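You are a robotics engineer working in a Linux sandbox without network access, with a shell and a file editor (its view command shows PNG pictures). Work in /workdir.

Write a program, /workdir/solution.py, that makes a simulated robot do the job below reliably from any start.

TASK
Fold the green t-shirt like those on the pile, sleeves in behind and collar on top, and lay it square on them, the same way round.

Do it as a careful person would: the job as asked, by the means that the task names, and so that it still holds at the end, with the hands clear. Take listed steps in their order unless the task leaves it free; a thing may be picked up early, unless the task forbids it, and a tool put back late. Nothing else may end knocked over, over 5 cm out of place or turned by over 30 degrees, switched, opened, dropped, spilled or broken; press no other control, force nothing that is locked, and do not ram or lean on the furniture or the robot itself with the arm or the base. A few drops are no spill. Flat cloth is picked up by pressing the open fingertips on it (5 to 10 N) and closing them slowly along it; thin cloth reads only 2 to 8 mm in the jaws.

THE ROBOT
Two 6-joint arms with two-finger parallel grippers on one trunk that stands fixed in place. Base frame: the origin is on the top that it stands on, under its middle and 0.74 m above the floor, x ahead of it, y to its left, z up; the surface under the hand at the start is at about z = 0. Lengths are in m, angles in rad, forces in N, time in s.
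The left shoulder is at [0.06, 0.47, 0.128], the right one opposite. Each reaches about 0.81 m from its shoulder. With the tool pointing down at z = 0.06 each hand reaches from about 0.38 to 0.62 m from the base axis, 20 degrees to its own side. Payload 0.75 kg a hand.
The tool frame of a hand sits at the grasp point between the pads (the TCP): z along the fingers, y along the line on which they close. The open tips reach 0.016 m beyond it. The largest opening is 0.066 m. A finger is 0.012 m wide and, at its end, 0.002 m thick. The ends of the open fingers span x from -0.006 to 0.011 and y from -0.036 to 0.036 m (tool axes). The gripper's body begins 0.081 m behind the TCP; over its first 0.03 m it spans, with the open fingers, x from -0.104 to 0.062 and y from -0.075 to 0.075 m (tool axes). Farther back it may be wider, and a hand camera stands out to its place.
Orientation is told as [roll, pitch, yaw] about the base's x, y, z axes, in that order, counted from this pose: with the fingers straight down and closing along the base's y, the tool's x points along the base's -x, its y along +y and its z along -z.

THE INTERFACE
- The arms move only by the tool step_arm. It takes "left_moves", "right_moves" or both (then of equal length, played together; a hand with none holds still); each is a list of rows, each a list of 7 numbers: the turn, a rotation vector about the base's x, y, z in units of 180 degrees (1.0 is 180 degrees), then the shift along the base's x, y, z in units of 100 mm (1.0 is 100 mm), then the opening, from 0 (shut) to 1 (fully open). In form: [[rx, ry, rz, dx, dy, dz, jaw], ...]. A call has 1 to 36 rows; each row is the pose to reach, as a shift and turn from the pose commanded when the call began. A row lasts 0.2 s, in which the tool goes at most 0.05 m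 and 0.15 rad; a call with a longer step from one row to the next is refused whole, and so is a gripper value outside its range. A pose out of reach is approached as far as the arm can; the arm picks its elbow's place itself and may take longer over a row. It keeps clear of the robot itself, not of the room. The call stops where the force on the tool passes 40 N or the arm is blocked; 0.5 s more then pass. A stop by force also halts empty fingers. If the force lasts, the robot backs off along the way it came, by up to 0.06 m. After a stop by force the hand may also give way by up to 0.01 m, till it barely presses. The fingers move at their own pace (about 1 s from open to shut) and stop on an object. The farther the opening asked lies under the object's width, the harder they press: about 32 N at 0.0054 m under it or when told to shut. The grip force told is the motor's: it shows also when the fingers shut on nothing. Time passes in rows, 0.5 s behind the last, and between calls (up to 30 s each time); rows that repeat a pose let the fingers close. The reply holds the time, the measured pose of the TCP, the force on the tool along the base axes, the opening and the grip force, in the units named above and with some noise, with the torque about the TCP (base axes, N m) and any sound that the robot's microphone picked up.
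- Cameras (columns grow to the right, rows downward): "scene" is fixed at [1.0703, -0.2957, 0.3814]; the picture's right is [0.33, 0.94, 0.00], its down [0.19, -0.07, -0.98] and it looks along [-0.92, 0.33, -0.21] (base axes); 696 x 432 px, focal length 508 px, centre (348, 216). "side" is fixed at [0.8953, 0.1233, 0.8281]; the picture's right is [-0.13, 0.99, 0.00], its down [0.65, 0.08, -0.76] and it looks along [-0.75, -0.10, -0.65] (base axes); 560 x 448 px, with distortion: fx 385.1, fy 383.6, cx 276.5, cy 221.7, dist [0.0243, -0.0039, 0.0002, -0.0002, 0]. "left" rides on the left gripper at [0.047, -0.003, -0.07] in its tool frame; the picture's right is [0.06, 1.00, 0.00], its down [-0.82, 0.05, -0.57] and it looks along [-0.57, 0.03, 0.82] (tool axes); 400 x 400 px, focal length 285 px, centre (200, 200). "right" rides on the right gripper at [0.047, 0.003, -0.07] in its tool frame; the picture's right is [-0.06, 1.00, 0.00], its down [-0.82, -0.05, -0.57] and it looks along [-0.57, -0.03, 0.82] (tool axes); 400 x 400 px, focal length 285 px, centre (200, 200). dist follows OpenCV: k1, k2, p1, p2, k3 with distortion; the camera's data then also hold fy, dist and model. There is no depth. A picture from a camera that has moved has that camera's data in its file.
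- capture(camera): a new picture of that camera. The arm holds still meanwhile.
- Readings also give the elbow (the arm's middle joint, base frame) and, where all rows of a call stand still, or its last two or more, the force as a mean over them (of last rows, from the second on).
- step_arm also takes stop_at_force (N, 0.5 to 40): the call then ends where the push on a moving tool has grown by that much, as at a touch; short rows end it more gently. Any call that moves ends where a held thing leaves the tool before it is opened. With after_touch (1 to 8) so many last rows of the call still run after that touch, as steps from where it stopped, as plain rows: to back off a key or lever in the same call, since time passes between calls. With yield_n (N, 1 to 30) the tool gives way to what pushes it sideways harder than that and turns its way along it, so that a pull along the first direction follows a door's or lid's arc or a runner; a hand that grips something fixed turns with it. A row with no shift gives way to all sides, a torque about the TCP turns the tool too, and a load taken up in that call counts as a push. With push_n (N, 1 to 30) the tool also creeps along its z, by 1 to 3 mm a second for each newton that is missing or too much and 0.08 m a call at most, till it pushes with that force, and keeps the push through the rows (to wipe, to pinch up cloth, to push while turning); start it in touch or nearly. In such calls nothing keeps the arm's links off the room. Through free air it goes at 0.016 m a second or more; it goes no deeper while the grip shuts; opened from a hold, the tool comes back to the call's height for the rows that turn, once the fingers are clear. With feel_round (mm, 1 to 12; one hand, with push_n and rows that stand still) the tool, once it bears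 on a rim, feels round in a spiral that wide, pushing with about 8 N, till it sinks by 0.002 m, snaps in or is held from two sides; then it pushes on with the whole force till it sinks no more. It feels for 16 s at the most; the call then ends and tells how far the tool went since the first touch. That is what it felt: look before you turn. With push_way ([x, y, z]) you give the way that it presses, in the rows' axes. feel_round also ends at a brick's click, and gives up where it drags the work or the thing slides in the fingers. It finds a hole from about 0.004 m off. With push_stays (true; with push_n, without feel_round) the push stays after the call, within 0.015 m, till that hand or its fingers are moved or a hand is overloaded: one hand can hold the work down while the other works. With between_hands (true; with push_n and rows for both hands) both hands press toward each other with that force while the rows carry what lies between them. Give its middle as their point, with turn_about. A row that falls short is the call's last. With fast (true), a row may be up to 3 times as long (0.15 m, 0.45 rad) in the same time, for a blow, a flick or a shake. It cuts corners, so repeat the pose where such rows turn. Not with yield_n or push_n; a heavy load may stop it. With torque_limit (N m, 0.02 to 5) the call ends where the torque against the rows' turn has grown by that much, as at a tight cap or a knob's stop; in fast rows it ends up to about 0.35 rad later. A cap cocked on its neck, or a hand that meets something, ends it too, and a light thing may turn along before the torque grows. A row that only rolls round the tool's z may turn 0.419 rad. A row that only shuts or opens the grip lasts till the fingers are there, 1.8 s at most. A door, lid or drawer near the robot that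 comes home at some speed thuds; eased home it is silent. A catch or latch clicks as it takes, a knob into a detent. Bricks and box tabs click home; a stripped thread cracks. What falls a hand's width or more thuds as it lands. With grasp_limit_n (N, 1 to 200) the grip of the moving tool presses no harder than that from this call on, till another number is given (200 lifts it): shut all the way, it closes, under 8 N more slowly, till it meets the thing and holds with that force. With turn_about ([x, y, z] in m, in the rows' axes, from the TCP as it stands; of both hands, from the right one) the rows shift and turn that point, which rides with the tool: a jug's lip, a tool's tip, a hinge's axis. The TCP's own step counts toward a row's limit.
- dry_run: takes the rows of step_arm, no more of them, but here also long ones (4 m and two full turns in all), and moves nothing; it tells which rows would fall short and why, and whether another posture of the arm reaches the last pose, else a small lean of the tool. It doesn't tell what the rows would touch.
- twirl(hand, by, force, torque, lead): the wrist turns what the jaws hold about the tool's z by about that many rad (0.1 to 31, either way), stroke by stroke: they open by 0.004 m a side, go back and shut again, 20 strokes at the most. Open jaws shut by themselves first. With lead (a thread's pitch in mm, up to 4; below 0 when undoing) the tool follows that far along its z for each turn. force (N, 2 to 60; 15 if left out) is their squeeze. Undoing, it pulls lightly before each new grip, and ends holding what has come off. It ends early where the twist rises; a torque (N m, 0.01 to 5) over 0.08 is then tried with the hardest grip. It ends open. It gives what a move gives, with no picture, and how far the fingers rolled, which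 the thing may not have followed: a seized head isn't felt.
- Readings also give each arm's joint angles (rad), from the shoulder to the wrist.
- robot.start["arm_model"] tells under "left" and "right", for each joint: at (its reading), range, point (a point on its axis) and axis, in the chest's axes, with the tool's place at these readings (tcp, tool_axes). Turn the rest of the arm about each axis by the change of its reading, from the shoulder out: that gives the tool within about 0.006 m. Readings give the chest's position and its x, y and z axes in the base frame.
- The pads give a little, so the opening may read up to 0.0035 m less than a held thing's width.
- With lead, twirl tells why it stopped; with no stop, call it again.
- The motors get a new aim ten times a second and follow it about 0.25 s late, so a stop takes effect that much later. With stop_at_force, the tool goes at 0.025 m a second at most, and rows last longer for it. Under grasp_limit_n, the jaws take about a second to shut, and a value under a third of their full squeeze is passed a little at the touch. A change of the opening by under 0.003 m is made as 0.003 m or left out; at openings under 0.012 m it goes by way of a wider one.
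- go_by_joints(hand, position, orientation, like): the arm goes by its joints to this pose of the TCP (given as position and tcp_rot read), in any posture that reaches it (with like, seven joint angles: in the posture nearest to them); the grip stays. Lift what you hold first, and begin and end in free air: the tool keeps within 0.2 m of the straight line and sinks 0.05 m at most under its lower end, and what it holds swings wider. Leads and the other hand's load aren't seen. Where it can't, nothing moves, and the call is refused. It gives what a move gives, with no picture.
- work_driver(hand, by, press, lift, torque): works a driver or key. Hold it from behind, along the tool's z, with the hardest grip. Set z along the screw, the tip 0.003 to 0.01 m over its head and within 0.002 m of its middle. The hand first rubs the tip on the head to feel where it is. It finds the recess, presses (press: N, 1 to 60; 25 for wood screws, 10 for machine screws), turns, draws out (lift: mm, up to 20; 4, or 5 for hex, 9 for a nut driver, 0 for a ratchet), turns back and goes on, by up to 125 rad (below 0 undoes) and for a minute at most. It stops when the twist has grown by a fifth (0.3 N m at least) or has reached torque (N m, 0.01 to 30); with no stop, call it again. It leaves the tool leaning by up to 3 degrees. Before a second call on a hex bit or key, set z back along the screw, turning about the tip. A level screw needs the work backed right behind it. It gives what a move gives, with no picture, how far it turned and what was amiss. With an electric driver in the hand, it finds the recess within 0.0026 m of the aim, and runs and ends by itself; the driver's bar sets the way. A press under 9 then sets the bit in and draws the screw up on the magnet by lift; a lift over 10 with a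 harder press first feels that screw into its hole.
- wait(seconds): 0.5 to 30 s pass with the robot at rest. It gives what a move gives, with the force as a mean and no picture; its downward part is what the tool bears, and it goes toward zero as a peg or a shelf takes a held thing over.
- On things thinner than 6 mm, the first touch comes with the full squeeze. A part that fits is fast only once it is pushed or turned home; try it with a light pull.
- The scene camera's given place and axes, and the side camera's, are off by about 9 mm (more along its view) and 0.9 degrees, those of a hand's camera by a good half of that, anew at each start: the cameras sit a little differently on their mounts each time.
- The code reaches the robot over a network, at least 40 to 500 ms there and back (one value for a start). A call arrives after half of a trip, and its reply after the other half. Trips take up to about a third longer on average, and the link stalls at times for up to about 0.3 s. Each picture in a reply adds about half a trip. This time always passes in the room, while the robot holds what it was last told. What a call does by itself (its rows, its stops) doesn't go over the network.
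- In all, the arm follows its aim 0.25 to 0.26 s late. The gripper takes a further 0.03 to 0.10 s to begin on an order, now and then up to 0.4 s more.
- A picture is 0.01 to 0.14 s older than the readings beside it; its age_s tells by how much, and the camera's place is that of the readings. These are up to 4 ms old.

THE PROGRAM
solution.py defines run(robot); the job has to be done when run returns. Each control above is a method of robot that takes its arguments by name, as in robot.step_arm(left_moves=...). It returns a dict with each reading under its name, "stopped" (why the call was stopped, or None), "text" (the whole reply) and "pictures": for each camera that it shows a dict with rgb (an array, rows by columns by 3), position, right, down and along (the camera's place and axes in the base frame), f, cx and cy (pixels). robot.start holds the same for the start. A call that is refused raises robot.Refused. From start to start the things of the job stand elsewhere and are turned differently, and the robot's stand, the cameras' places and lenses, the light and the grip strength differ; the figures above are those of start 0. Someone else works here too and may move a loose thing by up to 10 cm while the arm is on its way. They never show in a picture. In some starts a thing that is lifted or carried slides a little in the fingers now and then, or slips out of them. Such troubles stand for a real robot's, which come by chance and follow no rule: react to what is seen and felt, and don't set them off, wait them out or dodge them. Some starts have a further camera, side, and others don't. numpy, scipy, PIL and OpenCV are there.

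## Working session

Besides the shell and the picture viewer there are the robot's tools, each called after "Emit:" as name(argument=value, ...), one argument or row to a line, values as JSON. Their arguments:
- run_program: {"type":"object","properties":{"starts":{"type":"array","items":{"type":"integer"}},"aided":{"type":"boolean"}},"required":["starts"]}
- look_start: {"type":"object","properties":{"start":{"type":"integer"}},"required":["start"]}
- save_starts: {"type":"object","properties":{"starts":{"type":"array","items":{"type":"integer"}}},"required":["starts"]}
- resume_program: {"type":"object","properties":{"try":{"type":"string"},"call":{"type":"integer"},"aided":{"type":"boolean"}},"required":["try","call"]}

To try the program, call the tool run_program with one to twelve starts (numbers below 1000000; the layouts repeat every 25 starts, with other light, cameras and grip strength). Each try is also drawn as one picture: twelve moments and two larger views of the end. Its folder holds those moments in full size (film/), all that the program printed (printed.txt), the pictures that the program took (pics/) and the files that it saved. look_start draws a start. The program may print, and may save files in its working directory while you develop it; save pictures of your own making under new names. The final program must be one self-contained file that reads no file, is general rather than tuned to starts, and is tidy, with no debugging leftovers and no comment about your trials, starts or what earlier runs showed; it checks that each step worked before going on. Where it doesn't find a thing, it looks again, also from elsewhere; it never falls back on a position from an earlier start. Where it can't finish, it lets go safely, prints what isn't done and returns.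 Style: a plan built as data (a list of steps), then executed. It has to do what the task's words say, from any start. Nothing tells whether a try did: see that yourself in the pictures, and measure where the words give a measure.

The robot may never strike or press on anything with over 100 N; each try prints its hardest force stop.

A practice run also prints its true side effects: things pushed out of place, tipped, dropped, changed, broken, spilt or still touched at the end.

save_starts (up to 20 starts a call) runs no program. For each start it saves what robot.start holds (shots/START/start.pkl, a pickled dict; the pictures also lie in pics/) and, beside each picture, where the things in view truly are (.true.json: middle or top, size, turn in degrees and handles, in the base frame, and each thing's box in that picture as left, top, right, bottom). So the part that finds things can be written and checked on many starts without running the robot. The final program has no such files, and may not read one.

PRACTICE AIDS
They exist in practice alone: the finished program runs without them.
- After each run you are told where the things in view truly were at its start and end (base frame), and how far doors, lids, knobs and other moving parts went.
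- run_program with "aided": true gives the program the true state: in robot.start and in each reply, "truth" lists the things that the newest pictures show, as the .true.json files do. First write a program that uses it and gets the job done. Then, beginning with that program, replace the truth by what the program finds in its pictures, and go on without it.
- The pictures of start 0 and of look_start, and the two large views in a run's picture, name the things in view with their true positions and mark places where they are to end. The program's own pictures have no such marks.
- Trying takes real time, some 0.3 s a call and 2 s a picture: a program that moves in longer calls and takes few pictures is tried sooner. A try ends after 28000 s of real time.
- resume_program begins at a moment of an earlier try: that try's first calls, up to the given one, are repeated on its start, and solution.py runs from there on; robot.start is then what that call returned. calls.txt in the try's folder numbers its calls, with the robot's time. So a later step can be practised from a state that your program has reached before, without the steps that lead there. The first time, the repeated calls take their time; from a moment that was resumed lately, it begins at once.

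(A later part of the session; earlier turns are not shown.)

```bash
cd /workdir; ls; ls src dev; wc -l src/*.py; cat src/a_kin.py src/b_cam.py
```

```text
dev
mont.py
old
pics
runs
shots
solution.py
src
start0
tmp
dev:
base.py
c1.py
cal1.py
cal2.py
cal3.py
common.py
e1.py
e2.py
e3.py
e4.py
e5.py
e6.py
e7.py
e8.py
err.py
harness.py
kin.py
lib.py
mk.sh
mock.py
mock2.py
mockrun.py
mont.py
pics.py
r1.py
r2.py
r3.py
r4.py
r5.py
r6.py
res.py
rv.py
sheet.py
surv.py
surv2.py
sv.py
t1.py
t10.py
t11.py
t12.py
t13.py
t14.py
t15.py
t16.py
t17.py
t2.py
t3.py
t4.py
t5.py
t6.py
t7.py
t8.py
t9.py
v1.py

src:
a_kin.py
b_cam.py
c_rig.py
d_setup.py
e_see.py
f_hands.py
g_pile.py
h_unfold.py
i_fold.py
j_plan.py
  198 src/a_kin.py
  135 src/b_cam.py
  108 src/c_rig.py
   32 src/d_setup.py
  162 src/e_see.py
  167 src/f_hands.py
  139 src/g_pile.py
  146 src/h_unfold.py
  192 src/i_fold.py
  122 src/j_plan.py
 1401 total
import heapq
import itertools
import math
import re
from collections import namedtuple

import cv2
import numpy as np
from scipy import ndimage
from scipy.interpolate import interp1d
from scipy.optimize import least_squares
from scipy.spatial.transform import Rotation

# ---------------------------------------------------------------- kinematics

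HANDS = ("left", "right")
SIDE = {"left": 1.0, "right": -1.0}
SHOULDER = {h: np.array([0.06, 0.47 * SIDE[h], 0.128]) for h in HANDS}
JOINT_SIGNS = {"left": np.array([-1, 1, 1, -1, 1, -1]), "right": np.ones(6)}
UPPER_ARM, ELBOW_SET, FOREARM, WRIST_TO_TCP = 0.3059, 0.1974, 0.3, 0.2
JOINT_LOW = np.array([-3.0, -1.75, 0.2, -2.9, 0.25, -2.97])
JOINT_HIGH = np.array([3.0, 1.19, 2.9, 2.9, 2.15, 2.97])
FINGERS_DOWN = np.diag([-1.0, 1.0, -1.0])
CAMERA_IN_TOOL, CAMERA_TILT = np.array([0.047, 0.0, -0.07]), 0.609
TIP, MAX_GAP, STRETCHED = 0.016, 0.066, 0.596


class Trouble(Exception):
    """A step did not work out."""


class Miss(Trouble):
    """A pinch caught nothing; the cloth still lies as it did."""


def turn(vector):
    return Rotation.from_rotvec(vector).as_matrix()


def turn_of(matrix):
    return Rotation.from_matrix(matrix).as_rotvec()


def rot_y(a):
    c, s = math.cos(a), math.sin(a)
    return np.array([[c, 0, s], [0, 1, 0], [-s, 0, c]])


def rot_z(a):
    c, s = math.cos(a), math.sin(a)
    return np.array([[c, -s, 0], [s, c, 0], [0, 0, 1]])


def wrap(a):
    return (a + math.pi) % (2 * math.pi) - math.pi


def norm(v):
    return float(np.linalg.norm(v))


def unit(v):
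    return np.asarray(v, float) / max(norm(v), 1e-9)


def heading(v):
    return math.atan2(v[1], v[0])


def towards(a):
    return np.array([math.cos(a), math.sin(a)])


def left_of(v):
    return np.array([-v[1], v[0]])


def axes_2d(angle):
    """Rows: the way of this heading, and the way to its left."""
    return np.array([towards(angle), left_of(towards(angle))])


def at(xy, z):
    return np.array([xy[0], xy[1], z])


def forward(hand, q):
    """Tool position and axes at these joint angles."""
    waist = rot_z(q[0])
    forearm = waist @ rot_y(q[1] + q[2])
    axes = forearm @ rot_z(q[3]) @ rot_y(q[4]) @ rot_z(q[5])
    elbow = SHOULDER[hand] + UPPER_ARM * (waist @ rot_y(q[1] + ELBOW_SET))[:, 2]
    return elbow + FOREARM * forearm[:, 2] + WRIST_TO_TCP * axes[:, 2], axes


def inverse(hand, position, axes):
    """Joint angles for a tool pose; the arm is taken as stretched where the pose is too far."""
    w = position - WRIST_TO_TCP * axes[:, 2] - SHOULDER[hand]
    d = np.clip(norm(w), 0.05, UPPER_ARM + FOREARM - 1e-6)
    lean = math.atan2(norm(w[:2]), w[2])
    upper = lean - math.acos((UPPER_ARM ** 2 + d * d - FOREARM ** 2) / (2 * UPPER_ARM * d))
    fore = lean + math.acos((FOREARM ** 2 + d * d - UPPER_ARM ** 2) / (2 * FOREARM * d))
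    m = (rot_z(heading(w)) @ rot_y(fore)).T @ axes
    return np.array([heading(w), upper - ELBOW_SET, fore - upper + ELBOW_SET, math.atan2(m[1, 2], m[0, 2]),
                     math.acos(np.clip(m[2, 2], -1, 1)), math.atan2(m[2, 1], -m[2, 0])])


def within_limits(q):
    return bool(np.all(q > JOINT_LOW) and np.all(q < JOINT_HIGH)) and q[2] > 0.55


def outward(hand, position):
    return heading(position[:2] - SHOULDER[hand][:2])


# A pose is one vector: the TCP's place, the lean of the fingers (the way that they point off
# the plumb line, in rad), the yaw (at 0 the jaws close along y) and the opening in m.
Z, LEAN, YAW, GAP = 2, slice(3, 5), 5, 6


def axes_of(pose):
    return turn([pose[4], -pose[3], 0.0]) @ rot_z(pose[YAW]) @ FINGERS_DOWN


def pose_of(hand, position, axes, gap):
    lean = unit(axes[:2, 2]) * math.acos(np.clip(-axes[2, 2], -1, 1))
    yaw = heading((turn([-lean[1], lean[0], 0.0]) @ axes @ FINGERS_DOWN)[:, 0])
    out = outward(hand, position)
    return np.r_[position, lean, out + wrap(yaw - out), gap]


def changed(pose, xy=None, z=None, gap=None):
    pose = pose.copy()
    for index, value in ((slice(0, 2), xy), (Z, z), (GAP, gap)):
        if value is not None:
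            pose[index] = value
    return pose


def reachable(hand, pose):
    clear_of_base = norm(pose[:2] - SHOULDER[hand][:2]) > 0.19
    return clear_of_base and within_limits(inverse(hand, pose[:3], axes_of(pose)))


def fitted(hand, pose):
    """The pose, with the fingers leaning away from the shoulder as much more as it takes to get there;
    where no lean is enough, it is drawn in toward the shoulder. The yaw is kept within the wrist's range."""
    pose = pose.copy()
    leans = pose[LEAN] + np.arange(0.0, 1.7, 0.01)[:, None] * towards(outward(hand, pose))
    angles = np.linalg.norm(leans, axis=1, keepdims=True)
    fingers = np.hstack([leans * np.sinc(angles / math.pi), -np.cos(angles)])
    for _ in range(60):
        wrists = pose[:3] - WRIST_TO_TCP * fingers - SHOULDER[hand]
        far, level = np.linalg.norm(wrists, axis=1), np.linalg.norm(wrists[:, :2], axis=1)
        fore = np.arctan2(level, wrists[:, 2]) + np.arccos(
            np.clip((FOREARM ** 2 + far ** 2 - UPPER_ARM ** 2) / (2 * FOREARM * far), -1, 1))
        bend = np.arccos(np.clip(np.sin(fore) * (wrists[:, :2] * fingers[:, :2]).sum(1) / level
                                 + np.cos(fore) * fingers[:, 2], -1, 1))
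        good = (far < STRETCHED) & (bend < JOINT_HIGH[4])
        if good.any():
            pose[LEAN] = leans[good.argmax()]
            break
        pose[:3] -= 0.005 * unit(pose[:3] - SHOULDER[hand])
    plain = np.r_[pose[:YAW], outward(hand, pose), 0.0]
    middle = plain[YAW] + inverse(hand, pose[:3], axes_of(plain))[5]
    pose[YAW] = np.clip(pose[YAW], middle - JOINT_HIGH[5], middle + JOINT_HIGH[5])
    return pose


def fingertips(tip, lean, yaw, gap=0.0):
    """The pose that has the middle between the fingertips at `tip`."""
    pose = np.r_[tip, lean, yaw, gap]
    pose[:3] -= TIP * axes_of(pose)[:, 2]
    return pose


def nearest_yaw(yaw, near):
    """The jaws look the same after half a turn."""
    return yaw + math.pi * round((near - yaw) / math.pi)


def looking(hand, camera, target, roll, tilt=CAMERA_TILT):
    """A pose that aims the hand's camera from there at the target, with the wrist near that roll; or None.
    A larger tilt puts the target lower in the picture, where the fingers are farther apart."""
    along = unit(at(target, 0.0) - camera)
    s, c = math.sin(tilt), math.cos(tilt)
    options = []
    for angle in np.radians(np.arange(0, 360, 6)):
        down = at(towards(angle), 0.0)
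        down = unit(down - along * (along @ down))
        z, x = c * along - s * down, -s * along - c * down
        axes = np.column_stack([x, np.cross(z, x), z])
        position = camera - axes @ CAMERA_IN_TOOL
        q = inverse(hand, position, axes)
        pose = pose_of(hand, position, axes, MAX_GAP)
        if within_limits(q) and abs(q[3]) < 1.4 and (pose[YAW] - outward(hand, position)) * q[5] < 1.0:
            options.append((abs(q[5] - roll), pose))
    return min(options, key=lambda option: option[0])[1] if options else None


# ------------------------------------------------- hand cameras, calibration

# How far an arm may be off: six joint zeros, then the camera mount's turn and shift.
ERROR_SCALE = np.array([0.02, 0.008, 0.008, 0.06, 0.025, 0.05, 0.008, 0.008, 0.008, 0.004, 0.004, 0.004])
# What the open fingers hide in a hand camera's picture, as shares of its size.
FINGER_OUTLINES = ([(0, 0.4), (0.27, 0.325), (0.3, 0.42), (0.13, 1), (0, 1)],
                   [(1, 0.4), (0.7, 0.32), (0.68, 0.42), (0.87, 1), (1, 1)])


class View:
    """A hand camera's picture and where it was taken from."""

    def __init__(self, hand, picture, joints):
        self.hand, self.joints, self.rgb = hand, joints, np.asarray(picture["rgb"])
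        self.focal, self.centre = picture["f"], np.array([picture["cx"], picture["cy"]]) - 0.5
        tool, tool_axes = forward(hand, joints)
        self.mount = tool_axes.T @ (np.asarray(picture["position"]) - tool)
        self.mount_axes = tool_axes.T @ np.column_stack([picture[k] for k in ("right", "down", "along")])
        self.clear = np.full(self.rgb.shape[:2], 255, np.uint8)
        for outline in FINGER_OUTLINES:
            cv2.fillPoly(self.clear, [np.int32(np.array(outline) * self.clear.shape[::-1])], 0)
        self.correct(np.zeros(12))

    def correct(self, error):
        tool, tool_axes = forward(self.hand, self.joints + error[:6])
        self.position = tool + tool_axes @ (self.mount + error[9:])
        self.axes = tool_axes @ turn(error[6:9]) @ self.mount_axes
        return self

    def project(self, points):
        local = (points - self.position) @ self.axes
        depth = local[..., 2:]
        return np.where(depth > 0.02, self.centre + self.focal * local[..., :2] / np.maximum(depth, 0.02), -99.0)

    def rays(self, pixels):
        """Directions of these pixels in the camera's own axes."""
        d = np.column_stack([(pixels - self.centre) / self.focal, np.ones(len(pixels))])
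        return d / np.linalg.norm(d, axis=1, keepdims=True)


class Grid:
    """A raster on a level plane, seen from above: x grows to the right, y with the row."""

    def __init__(self, low, high, cell):
        self.low, self.cell = np.array(low, float), cell
        self.xy = np.stack(np.meshgrid(np.arange(low[0], high[0], cell), np.arange(low[1], high[1], cell)), -1)
        self.shape = self.xy.shape[:2]

    def points(self, z):
        return np.dstack([self.xy, np.full(self.shape, z)])

    def metres(self, pixels):
        return self.low + np.asarray(pixels, float) * self.cell

    def pixels(self, xy):
        return (np.asarray(xy) - self.low) / self.cell

    def warp(self, view, z):
        """The picture laid on the plane at height z, and where it shows anything of it."""
        uv = view.project(self.points(z)).astype(np.float32)
        return (cv2.remap(view.rgb, uv, None, cv2.INTER_LINEAR, borderMode=cv2.BORDER_REPLICATE),
                cv2.remap(view.clear, uv, None, cv2.INTER_NEAREST) > 0)


def landmarks(view, grid, z=0.03):
    """Upright SIFT features of the picture as seen from above: places, rays and descriptors."""
    rgb, seen = grid.warp(view, z)
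    seen &= np.linalg.norm(grid.points(z) - view.position, axis=-1) < 0.85
    grey = np.uint8(255 * (cv2.cvtColor(rgb, cv2.COLOR_RGB2GRAY) / 255) ** 0.7)
    grey = cv2.GaussianBlur(grey, (0, 0), 1.0)
    sift = cv2.SIFT_create(nfeatures=900, contrastThreshold=0.018)
    found = sift.detect(grey, cv2.erode(np.uint8(seen), np.ones((9, 9), np.uint8)))
    found = list({(round(k.pt[0]), round(k.pt[1])): k for k in found if k.size > 3.5}.values())
    if len(found) < 6:
        return None
    for k in found:
        k.angle = 0
    found, described = sift.compute(grey, found)
    xy = grid.metres([k.pt for k in found])
    rays = view.rays(view.project(np.column_stack([xy, np.full(len(xy), z)])))
    return xy, rays, np.sqrt(described / (described.sum(1, keepdims=True) + 1e-6))


def pair_up(first, second):
    """Rays to the features that two pictures share."""
    (xy1, rays1, words1), (xy2, rays2, words2) = first, second
    cost = np.sqrt(np.maximum(0, 2 - 2 * words1 @ words2.T))
    cost[np.linalg.norm(xy1[:, None] - xy2[None], axis=-1) > 0.17] = 2
    best, own = cost.argmin(1), np.arange(len(xy1))
    two = np.partition(cost, 1, axis=1)
    good = (two[:, 0] < 0.75 * two[:, 1]) & (two[:, 0] < 0.42) & (cost.argmin(0)[best] == own)
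    a, b = own[good], best[good]
    if len(a) >= 6:
        affine, agree = cv2.estimateAffine2D(xy1[a] * 1000, xy2[b] * 1000, ransacReprojThreshold=9)
        if affine is not None and agree.sum() >= 6:
            return np.hstack([rays1[a], rays2[b]])[agree[:, 0] > 0]
    return np.zeros((0, 6))


def calibrate(views):
    """Each arm's errors, from making the rays to shared features meet; also how many rays do meet per arm."""
    grid = Grid((-0.15, -0.72), (0.8, 0.72), 0.0014)
    marks = [landmarks(view, grid) for view in views]
    pairs = [(i, j, *rays) for i, j in itertools.combinations(range(len(views)), 2)
             if marks[i] and marks[j] for rays in pair_up(marks[i], marks[j])]
    if len(pairs) < 30:
        return {hand: np.zeros(12) for hand in HANDS}, 0
    pairs = np.array(pairs)
    first, second = pairs[:, 0].astype(int), pairs[:, 1].astype(int)

    def errors(x):
        return dict(zip(HANDS, x.reshape(2, 12) * ERROR_SCALE))

    def misses(x):
        error = errors(x)
        axes = np.array([view.correct(error[view.hand]).axes for view in views])
        places = np.array([view.position for view in views])
        a = np.einsum("nij,nj->ni", axes[first], pairs[:, 2:5])
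        b = np.einsum("nij,nj->ni", axes[second], pairs[:, 5:8])
        base = places[second] - places[first]
        scale = np.sqrt((np.cross(base, a) ** 2).sum(1) + (np.cross(base, b) ** 2).sum(1)) + 1e-6
        return (base * np.cross(a, b)).sum(1) / scale * views[0].focal

    def softened(x, pixels):
        miss = misses(x)
        return np.r_[np.sign(miss) * pixels * np.sqrt(np.log1p((miss / pixels) ** 2)), 2.0 * x]

    x = np.zeros(24)
    for pixels in (8.0, 3.0, 1.0):
        x = least_squares(softened, x, args=(pixels,), diff_step=None, ftol=1e-4, max_nfev=30).x
    met = np.abs(misses(x)) < 1.5
    hands = np.array([view.hand for view in views])
    return errors(x), min(int((met & ((hands[first] == h) | (hands[second] == h))).sum()) for h in HANDS)
```

```bash
cd /workdir; cat src/c_rig.py src/d_setup.py
```

```text
# -------------------------------------------------------------------- motion

QUICK, BRISK, STEADY, GENTLE, SLOW = 0.12, 0.07, 0.04, 0.025, 0.015


class Rig:
    """Both arms, driven in true (calibrated) poses."""

    def __init__(self, robot):
        self.robot, self.reading = robot, robot.start
        self.error = {hand: np.zeros(12) for hand in HANDS}
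        self.aim = {}
        for hand in HANDS:
            gap = self.gap(hand)
            self.aim[hand] = pose_of(hand, *self.read(hand), gap if gap > 0.015 else 0.0)

    def read(self, hand):
        """The tool's place and axes as the motors tell them."""
        return (np.array(self.reading[hand + "_position"], float),
                Rotation.from_euler("xyz", self.reading[hand + "_tcp_rot"]).as_matrix() @ FINGERS_DOWN)

    def joints(self, hand):
        return np.delete(np.array(self.reading[hand + "_joint angles"], float), 2) * JOINT_SIGNS[hand]

    def gap(self, hand):
        return self.reading[hand + "_finger_gap"]

    def shifted(self, hand, position, axes, sign):
        """A read pose turned into the true one (sign 1), or the other way (sign -1)."""
        q = inverse(hand, position, axes)
        (p0, r0), (p1, r1) = forward(hand, q), forward(hand, q + sign * self.error[hand][:6])
        return position + p1 - p0, r1 @ r0.T @ axes

    def order(self, hand, pose):
        return self.shifted(hand, pose[:3], axes_of(pose), -1)

    def where(self, hand):
        """The pose that the hand has truly got to."""
        return pose_of(hand, *self.shifted(hand, *self.read(hand), 1), self.aim[hand][GAP])

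    def set_error(self, error):
        orders = {hand: self.order(hand, self.aim[hand]) for hand in HANDS}
        self.error = error
        for hand in HANDS:
            self.aim[hand] = pose_of(hand, *self.shifted(hand, *orders[hand], 1), self.aim[hand][GAP])

    def play(self, rows, loaded=False, **options):
        """Run through these poses, one to a row; returns the number of the row that ended the call early, or 0."""
        for first in range(0, len(next(iter(rows.values()))), 36):
            moves = {}
            for hand, poses in rows.items():
                origin, origin_axes = self.order(hand, self.aim[hand])
                moves[hand + "_moves"] = []
                for pose in poses[first:first + 36]:
                    position, axes = self.order(hand, pose)
                    row = np.r_[turn_of(axes @ origin_axes.T) / math.pi, (position - origin) * 10,
                                np.clip(pose[GAP] / MAX_GAP, 0, 1)]
                    moves[hand + "_moves"].append(row.tolist())
            self.reading = self.robot.step_arm(**moves, **options)
            ended = self.reading["stopped"] or next((key for key in self.reading if " hand " in key), None)
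            number = int(next(iter(re.findall(r"row (\d+)", ended)), 1)) if ended else 36
            for hand, poses in rows.items():
                self.aim[hand] = poses[first:first + number][-1].copy()
                if ended or "push_n" in options:
                    self.aim[hand] = self.where(hand)
            if ended:
                return first + number
        if not loaded:
            for hand in rows:
                self.aim[hand][:GAP] += 0.4 * np.clip(self.where(hand) - self.aim[hand], -0.03, 0.03)[:GAP]
        return 0

    def rows(self, tracks, pace):
        """Cut the legs between poses into rows that the joints can follow, with both hands in step."""
        rows, last = [], np.array([self.aim[hand] for hand in tracks])
        for goals, step in zip(zip(*tracks.values()), itertools.cycle(np.atleast_1d(pace))):
            end = np.array(list(map(fitted, tracks, goals)))
            poses = np.array([last] + [list(map(fitted, tracks, pair)) for pair in np.linspace(last, end, 17)[1:]])
            joints = [[inverse(hand, pose[:3], axes_of(pose)) for hand, pose in zip(tracks, pair)] for pair in poses]
            spans = np.diff(poses, axis=0)
            efforts = np.max([np.linalg.norm(spans[..., :3], axis=-1),
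                              (np.linalg.norm(spans[..., LEAN], axis=-1) + np.abs(spans[..., YAW])) / 3,
                              np.abs(wrap(np.diff(joints, axis=0))).max(-1) / (3.0 + 0.06 / step)], axis=(0, 2))
            done = np.r_[0.0, np.cumsum(efforts + 1e-9)]
            rows += list(interp1d(done, poses, axis=0)(np.linspace(0, done[-1], 1 + math.ceil(done[-1] / step))[1:]))
            last = end
        return dict(zip(tracks, np.swapaxes(rows, 0, 1)))

    def move(self, tracks, pace=STEADY, loaded=False):
        """Go through each hand's poses in straight legs; pace is one length of row, or one for each leg.
        Where an arm falls short, or its own haste reads as a force, the rest is done slowly."""
        for _ in range(4):
            fast, rows = np.max(pace) > STEADY + 0.006, self.rows(tracks, pace)
            ended = self.play(rows, loaded, **({"fast": True} if fast else {}))
            stopped = self.reading["stopped"]
            if stopped and not (fast and "force" in stopped):
                raise Trouble(stopped)
            tracks, pace = {hand: [*poses[ended:], poses[-1]] for hand, poses in rows.items()}, STEADY
            if not ended or all(norm(poses[0][:3] - self.aim[hand][:3]) < 0.012 and len(poses) == 1
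                                for hand, poses in tracks.items()):
                return
        raise Trouble("an arm could not get where it had to go")

    def look(self, hand):
        picture = self.robot.capture(camera=hand)["pictures"][hand]
        return View(hand, picture, self.joints(hand)).correct(self.error[hand])


# Calibration views for the left hand (the right one mirrors them): camera, aim on the table, wrist roll.
INNER_VIEWS = [((0.30, 0.14, 0.55), (0.30, -0.05), -2.8), ((0.42, 0.15, 0.40), (0.28, 0.05), -1.9),
               ((0.22, 0.12, 0.42), (0.22, 0.0), -1.0), ((0.24, 0.16, 0.36), (0.38, 0.0), 0.0),
               ((0.36, 0.20, 0.45), (0.36, 0.12), 1.0), ((0.28, 0.10, 0.38), (0.15, 0.02), 1.9),
               ((0.42, 0.18, 0.52), (0.36, 0.05), 2.8)]
OUTER_VIEWS = [((0.36, 0.42, 0.52), (0.36, 0.36), -2.6), ((0.45, 0.40, 0.38), (0.40, 0.45), -1.5),
               ((0.30, 0.48, 0.36), (0.42, 0.38), -0.5), ((0.30, 0.36, 0.36), (0.42, 0.42), 0.5),
               ((0.42, 0.50, 0.40), (0.34, 0.30), 1.5), ((0.40, 0.36, 0.50), (0.42, 0.42), 2.4),
               ((0.30, 0.40, 0.55), (0.25, 0.15), 2.8)]


def view_pose(hand, camera, target, roll):
    s = SIDE[hand]
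    return looking(hand, np.array(camera) * [1, s, 1], np.array(target) * [1, s], roll * s)


def home(hand, gap=MAX_GAP):
    return np.array([0.33, 0.44 * SIDE[hand], 0.28, 0.0, 0.0, 0.0, gap])


def tour(rig):
    rig.move({hand: [home(hand)] for hand in HANDS}, 0.09)
    stops = list(zip(INNER_VIEWS, OUTER_VIEWS[::-1]))
    stops += [(outer, inner) for inner, outer in stops[::-1]]
    views = []
    for stop in stops:
        poses = {hand: view_pose(hand, *spot) for hand, spot in zip(HANDS, stop)}
        rig.move({hand: [poses[hand]] * 3 for hand in HANDS}, 0.09)
        views += [rig.look(hand) for hand in HANDS]
    return views
```

```bash
cd /workdir; cat src/e_see.py src/f_hands.py
```

```text
# ---------------------------------------------------------- seeing the cloth

TABLE_GRID = Grid((-0.05, -0.72), (0.84, 0.72), 0.002)
GREEN, YELLOW, ORANGE, BARE, ANY = range(5)
PILE_HEIGHT, PILE_HALF = 0.042, np.array([0.1145, 0.0945])
# The flat shirt: hem to collar, half of the body's and the collar's width, and a cuff's tip from the collar.
SHIRT_LENGTH, BODY_HALF, COLLAR_HALF, CUFF_TIP = 0.42, 0.152, 0.047, np.array([-0.1, 0.245])


def tones(rgb):
    """Logarithms of red over green and blue over green, and of the brightness."""
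    logs = np.log(cv2.GaussianBlur(rgb.astype(np.float32), (0, 0), 0.8) + 4)
    return logs[..., 0] - logs[..., 1], logs[..., 2] - logs[..., 1], logs[..., 1]


def sort_colours(rgb):
    """Masks of the green cloth, the yellow print, the pile's orange and the bare top in a hand camera's picture."""
    red, blue, light = tones(rgb)
    warm = (red > -0.05) & (red < 0.33) & (blue < -0.08) & (blue > -0.55) & (light > 4.2)
    table = [np.median(t[warm]) if warm.sum() > 2000 else usual
             for t, usual in ((red, 0.12), (blue, -0.25), (light, 5.1))]
    margin = np.interp(light, (4.8, 5.45), (0.27, 0.13))  # colours pale in bright light
    red, blue, light = red - table[0], blue - table[1], light - table[2]
    green = (red < -margin) & (blue + 0.55 * red < 0.08) & (light > -2.6)
    yellow = (blue < -0.45) & (red > -0.15) & (red < 0.3) & (light > -1.2)
    orange = ~yellow & (red > 0.19) & (blue < -0.12) & (light > -2.0)
    return green, yellow, orange, ~green & ~yellow & ~orange & (light > -1.05), np.ones_like(green)


def votes(views, z):
    """For each colour and each cell of the level z, how many pictures show the cell in that colour."""
    counts = np.zeros((5, *TABLE_GRID.shape))
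    for view in views:
        uv = view.project(TABLE_GRID.points(z)).astype(np.float32)
        for count, mask in zip(counts, sort_colours(view.rgb)):
            count += cv2.remap(np.float32(mask & (view.clear > 0)), uv, None, cv2.INTER_LINEAR) > 0.5
    return counts


def disc(radius):
    return cv2.getStructuringElement(cv2.MORPH_ELLIPSE, (2 * radius + 1, 2 * radius + 1))


def patch(mask, weight):
    """The connected part of the mask that holds the most weight, without its holes."""
    mask = cv2.morphologyEx(np.uint8(mask), cv2.MORPH_CLOSE, disc(2))
    labels, count = ndimage.label(cv2.morphologyEx(mask, cv2.MORPH_OPEN, disc(1)))
    weights = np.bincount(labels.ravel(), weight.ravel(), count + 1)[1:]
    return ndimage.binary_fill_holes(labels == 1 + weights.argmax()) if count and weights.max() > 0 else labels < 0


class Footprint:
    """Cloth of these colours with its outline on the level z, put together from several pictures."""

    def __init__(self, views, z=0.006, colours=(GREEN,)):
        counts, grid = votes(views, z), TABLE_GRID
        own = counts[list(colours)].sum(0)
        mask = patch(2 * (own + counts[YELLOW]) > counts[:ANY].sum(0), own > 0)
        self.views, self.points, self.emblem = views, grid.xy[mask], grid.xy[mask & (counts[YELLOW] > own)]
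        self.area, self.emblem_area = len(self.points) * grid.cell ** 2, len(self.emblem) * grid.cell ** 2
        self.found = self.area > 0.004
        self.whole = self.found and (counts[ANY][cv2.dilate(np.uint8(mask), disc(2)) > 0] == 0).sum() < 20
        if self.found:
            self.centre = self.points.mean(0)
            contour = max(cv2.findContours(np.uint8(mask), cv2.RETR_EXTERNAL, cv2.CHAIN_APPROX_NONE)[0], key=len)
            self.outline = grid.metres(contour[:, 0])

    def tip(self, scores):
        """The best-scoring point of the outline, and the way from it into the cloth."""
        point = self.outline[np.argmax(scores)]
        return point, unit(self.points[np.linalg.norm(self.points - point, axis=1) < 0.05].mean(0) - point)

    def hem(self, depth=0.12):
        """The end that looks most like the lower edge of a flat body: its two corners, the way from it up
        the body, and the share by which the cloth there differs from a rectangle."""
        points, cell, width = self.points[::3], 3 * TABLE_GRID.cell ** 2, 2 * BODY_HALF
        options = []
        for angle in np.radians(np.arange(0, 360, 2)):
            u, v = axes_2d(angle) @ points.T
            end = np.sort(u)[round(0.01 * width / cell)] - 0.01
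            band = u < end + depth
            middle = np.median(v[band])
            inside = (band & (u > end) & (np.abs(v - middle) < BODY_HALF)).sum()
            options.append((1 + (band.sum() - 2 * inside) * cell / (width * depth), angle, end, middle))
        misfit, angle, end, middle = min(options)
        u, v = axes_2d(angle) @ self.outline.T
        corners = [self.outline[np.argmax(side * v - u + (np.hypot(u - end, v - middle - side * BODY_HALF) < 0.08))]
                   for side in (1, -1)]
        return corners, towards(angle), misfit

    def collar(self, up, middle):
        """The middle between the collar's two points at the end that `up` leads to, looked for near the line
        through `middle`."""
        u, v = axes_2d(heading(up)) @ (self.outline - middle).T
        across = np.arange(-0.13, 0.13, 0.001)
        top = ndimage.gaussian_filter1d([u[np.abs(v - a) < 0.002].max(initial=u.min()) for a in across], 1.5)
        tries = np.arange(-0.05, 0.05, 0.001)[:, None]
        outer, points, inner = (np.interp(tries + share * COLLAR_HALF * np.array([1, -1]), across, top)
                                for share in (1.45, 0.95, 0.4))
        dips = np.minimum(points - inner, 0.012).sum(1) + 0.5 * np.minimum(points - outer, 0.008).sum(1)
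        best = np.argmax(ndimage.gaussian_filter1d(dips, 2.0) + 0.2 * points.min(1))
        return middle + points[best].mean() * up + tries[best] * left_of(up)

    def box(self, rough):
        """The rectangle that holds nearly all of the cloth: its place (x, y, a heading near the rough one),
        half its length and width, and how far any cloth sticks out of it."""
        boxes = []
        for angle in rough + np.radians(np.arange(-35, 35, 0.5)):
            low, high = np.percentile(self.points[::3] @ axes_2d(angle).T, (1.5, 98.5), axis=0)
            boxes.append((np.r_[(low + high) / 2 @ axes_2d(angle), angle], (high - low) / 2 / 0.97))
        place, half = min(boxes, key=lambda box: box[1].prod())
        return place, half, (np.abs(within(place, self.outline)) - half).max()


def within(place, points):
    """The points in the axes of a place (x, y, heading)."""
    return (points - place[:2]) @ axes_2d(place[2]).T


def pile_place(pile):
    """Middle and heading of the collar end of a folded shirt's footprint; None if it does not look like one."""
    if pile.whole and 0.7 < pile.area / (4 * PILE_HALF.prod()) < 1.4 and pile.emblem_area > 0.0004:
        return pile.box(heading(pile.centre - pile.emblem.mean(0)))[0]
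    return None


class Layout:
    """The axes of the shirt as it lies flat: from the middle of its collar, u points up the body and v across."""

    def __init__(self, shirt, collar, hem):
        self.shirt, self.collar, self.hem = shirt, collar, hem
        self.length, self.up = norm(collar - hem), unit(collar - hem)
        self.place, self.across = np.r_[collar, heading(self.up)], left_of(self.up)
        self.u, self.v = within(self.place, shirt.outline).T

    def point(self, u, v):
        return self.collar + u * self.up + v * self.across

    def hand(self, side):
        """The hand on the side where v has this sign."""
        return "left" if side * self.across[1] > 0 else "right"

    def edge(self, side, u, band=0.01):
        """How far out the cloth reaches on one side, about the level u."""
        return (side * self.v[np.abs(self.u - u) < band]).max(initial=0.0)

    def top(self, v):
        return self.u[np.abs(self.v - v) < 0.003].max(initial=-self.length)

    def is_open(self):
        """Whether the whole body lies spread out, however the sleeves may lie."""
        levels = -self.length + np.array([0.04, 0.1, 0.16])
        edges = np.array([[self.edge(side, u) for side in (1, -1)] for u in levels])
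        return (abs(self.length - SHIRT_LENGTH) < 0.06 and np.abs(edges - BODY_HALF).max() < 0.04
                and min(self.edge(side, -0.12) for side in (1, -1)) > 0.11)


def layout_from_hem(shirt, corners, up):
    hem = np.mean(corners, axis=0)
    return Layout(shirt, shirt.collar(up, hem), hem)


# ------------------------------------------------------ looking and pinching

SURVEY_VIEW = ((0.34, 0.18, 0.57), (0.35, 0.07), 2.9)
SEARCH_SPOTS = [(x, y * side) for x, y in ((0.35, 0.35), (0.55, 0.2), (0.2, 0.2), (0.5, 0.5)) for side in (1, -1)]


def other(hand):
    return HANDS[1 - HANDS.index(hand)]


def nearer_hand(xy):
    return "left" if xy[1] > 0 else "right"


def rise(rig, hands, z=0.13):
    """Take the hands that are near the table straight up, without haste."""
    low = [hand for hand in hands if rig.aim[hand][Z] < z - 0.02]
    if low:
        rig.move({hand: [changed(rig.aim[hand], z=z)] for hand in low})


def park(rig, *hands):
    away = [hand for hand in hands if norm(rig.aim[hand][:3] - home(hand)[:3]) > 0.05]
    if away:
        rise(rig, away)
        rig.move({h: [changed(rig.aim[h], z=max(rig.aim[h][Z], 0.25)), home(h)] for h in away}, QUICK)


def survey(rig):
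    """A picture from each hand of the table between the arms."""
    rise(rig, HANDS)
    rig.move({hand: [view_pose(hand, *SURVEY_VIEW)] * 2 for hand in HANDS}, QUICK)
    return [rig.look(hand) for hand in HANDS]


def overlook(rig, hand, xy, height=0.47):
    """A picture of this place from above, or from as nearly above it as the hand can get."""
    back = unit(SHOULDER[hand][:2] - xy)
    poses = (looking(hand, at(xy + pull * back, height), xy, 2.8 * SIDE[hand], 0.8) for pull in np.arange(0, 0.6, 0.04))
    pose = next((pose for pose in poses if pose is not None), None)
    if pose is not None:
        if SIDE[hand] * (pose[1] - rig.aim[other(hand)][1]) < 0.3:
            park(rig, other(hand))
        rise(rig, [hand], 0.19)
        rig.move({hand: [pose] * 2}, QUICK)
    return rig.look(hand)


def see_shirt(rig, z=0.006):
    """The green shirt's footprint; looks from other places too until all of it has been seen."""
    shirt = Footprint(survey(rig), z)
    for spot in SEARCH_SPOTS:
        if shirt.whole:
            break
        spot = (shirt.centre + spot) / 2 if shirt.found else np.array(spot)
        shirt = Footprint(shirt.views + [overlook(rig, nearer_hand(spot), spot)], z)
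    if not shirt.found:
        raise Trouble("cannot see the green shirt")
    return shirt


def pinch_pose(hand, xy, closing, gap, z=0.0, to_turn=0.0):
    """Fingertips on the level z about xy, closing as nearly that way as they can, with room in the wrist to turn
    by so much afterwards; and a cost for the compromise."""
    out = outward(hand, xy)
    wanted = nearest_yaw(heading(closing) + math.pi / 2, out - to_turn / 2)
    options = [(math.inf, None)]
    for swing in (0.0, 0.2, -0.2, 0.4, -0.4, 0.6, -0.6, 0.9, -0.9, 1.2, -1.2):
        along = towards(nearest_yaw(wanted + swing, out))
        for lean in np.arange(0.0, 0.8, 0.05):
            pose = fingertips(at(xy, z), lean * along, wanted + swing, gap)
            if reachable(hand, pose) and reachable(hand, changed(pose, z=z + 0.05)):
                options.append((abs(swing) + 0.7 * lean, pose))
                break
    return min(options, key=lambda option: option[0])


def best_pinch(xy, closing, gap, z=0.0):
    """The hand that pinches best there, and its pose."""
    options = {hand: pinch_pose(hand, xy, closing, gap, z) for hand in HANDS}
    hand = min(HANDS, key=lambda h: options[h][0] + 0.3 * norm(xy - SHOULDER[h][:2]))
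    return hand, options[hand][1]


def mirror_twist(closing, crease):
    """How far a wrist must turn for its jaws to become their own mirror image about the crease."""
    return -wrap(2 * (heading(closing) - heading(crease)))


def jaw_line(pose):
    return towards(pose[YAW] + math.pi / 2)


def pinch(rig, poses):
    """Press the open fingertips on the cloth and close them slowly along it."""
    if any(pose is None for pose in poses.values()):
        raise Trouble("the cloth is out of reach")
    park(rig, *(hand for hand in HANDS if hand not in poses and rig.aim[hand][GAP] > 0))
    rise(rig, poses)
    rig.move({h: [changed(p, z=p[Z] + 0.14), changed(p, z=p[Z] + 0.035)] for h, p in poses.items()}, (QUICK, STEADY))
    rig.move({h: [changed(p, z=p[Z] + 0.004)] for h, p in poses.items()}, SLOW, loaded=True)
    rig.play({h: [rig.aim[h]] * 4 + [changed(rig.aim[h], gap=0.0)] for h in poses}, push_n=7)
    for _ in range(2):
        if any(rig.gap(hand) > 0.02 for hand in poses):
            rig.play({h: [changed(rig.aim[h], gap=0.0)] for h in poses}, loaded=True)
    for hand in poses:
        rig.aim[hand][GAP] = 0.0
    if any(rig.gap(hand) < 0.001 for hand in poses):
        raise Miss("the fingers shut on nothing")


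def let_go(rig, ways, gap=0.03):
    """Open these hands, and draw each one its way out of the cloth."""
    rig.play({hand: [changed(rig.aim[hand], gap=gap)] for hand in ways}, loaded=True)
    rig.move({h: [changed(rig.aim[h], rig.aim[h][:2] + way, rig.aim[h][Z] + 0.015, gap)] for h, way in ways.items()},
             GENTLE, loaded=True)


def release(rig):
    """Set down whatever the hands still hold, and lift them clear."""
    shut = [hand for hand in HANDS if rig.aim[hand][GAP] < 0.015]
    try:
        high = [hand for hand in shut if rig.gap(hand) > 0.001 and rig.aim[hand][Z] > 0.16]
        if high:
            rig.move({hand: [changed(rig.aim[hand], z=0.14)] for hand in high})
    finally:
        if shut:
            let_go(rig, {hand: np.zeros(2) for hand in shut}, 0.04)
        rise(rig, HANDS)


def upright(position, yaw):
    """A pose with shut fingers that point down."""
    return np.r_[position, 0.0, 0.0, yaw, 0.0]


class Bar:
    """Both hands holding the cloth, moved like the ends of a level bar that comes to point along `line`
    (from the right hand to the left one); each wrist turns with the bar, and by its twist on top of that."""

    def __init__(self, rig, line, twists=(0.0, 0.0)):
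        self.rig, self.line, self.twists = rig, line, dict(zip(HANDS, twists))
        self.yaws = {hand: rig.aim[hand][YAW] for hand in HANDS}
        span = rig.where("left")[:2] - rig.where("right")[:2]
        self.middle = rig.where("right")[:2] + span / 2
        self.width, self.spin = norm(span), wrap(heading(line) - heading(span))

    def pose(self, hand, middle, z, share=1.0):
        way = towards(heading(self.line) - (1 - share) * self.spin)
        return upright(at(middle + SIDE[hand] * self.width / 2 * way, z),
                       self.yaws[hand] + share * (self.spin + self.twists[hand]))

    def go(self, stops, pace, loaded=True):
        self.rig.move({hand: [self.pose(hand, *stop) for stop in stops] for hand in HANDS}, pace, loaded)

    def hoist(self, middle, z):
        self.go([(self.middle, 0.08, 0.0), ((self.middle + middle) / 2, 0.08 + 0.6 * (z - 0.08), 0.5), (middle, z)],
                (STEADY, BRISK, BRISK), loaded=False)

    def tension(self):
        forces = np.subtract(self.rig.reading["right_force"], self.rig.reading["left_force"])
        return forces[:2] @ self.line / 2

    def taut_width(self):
        return norm(self.rig.where("left")[:3] - self.rig.where("right")[:3])
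```

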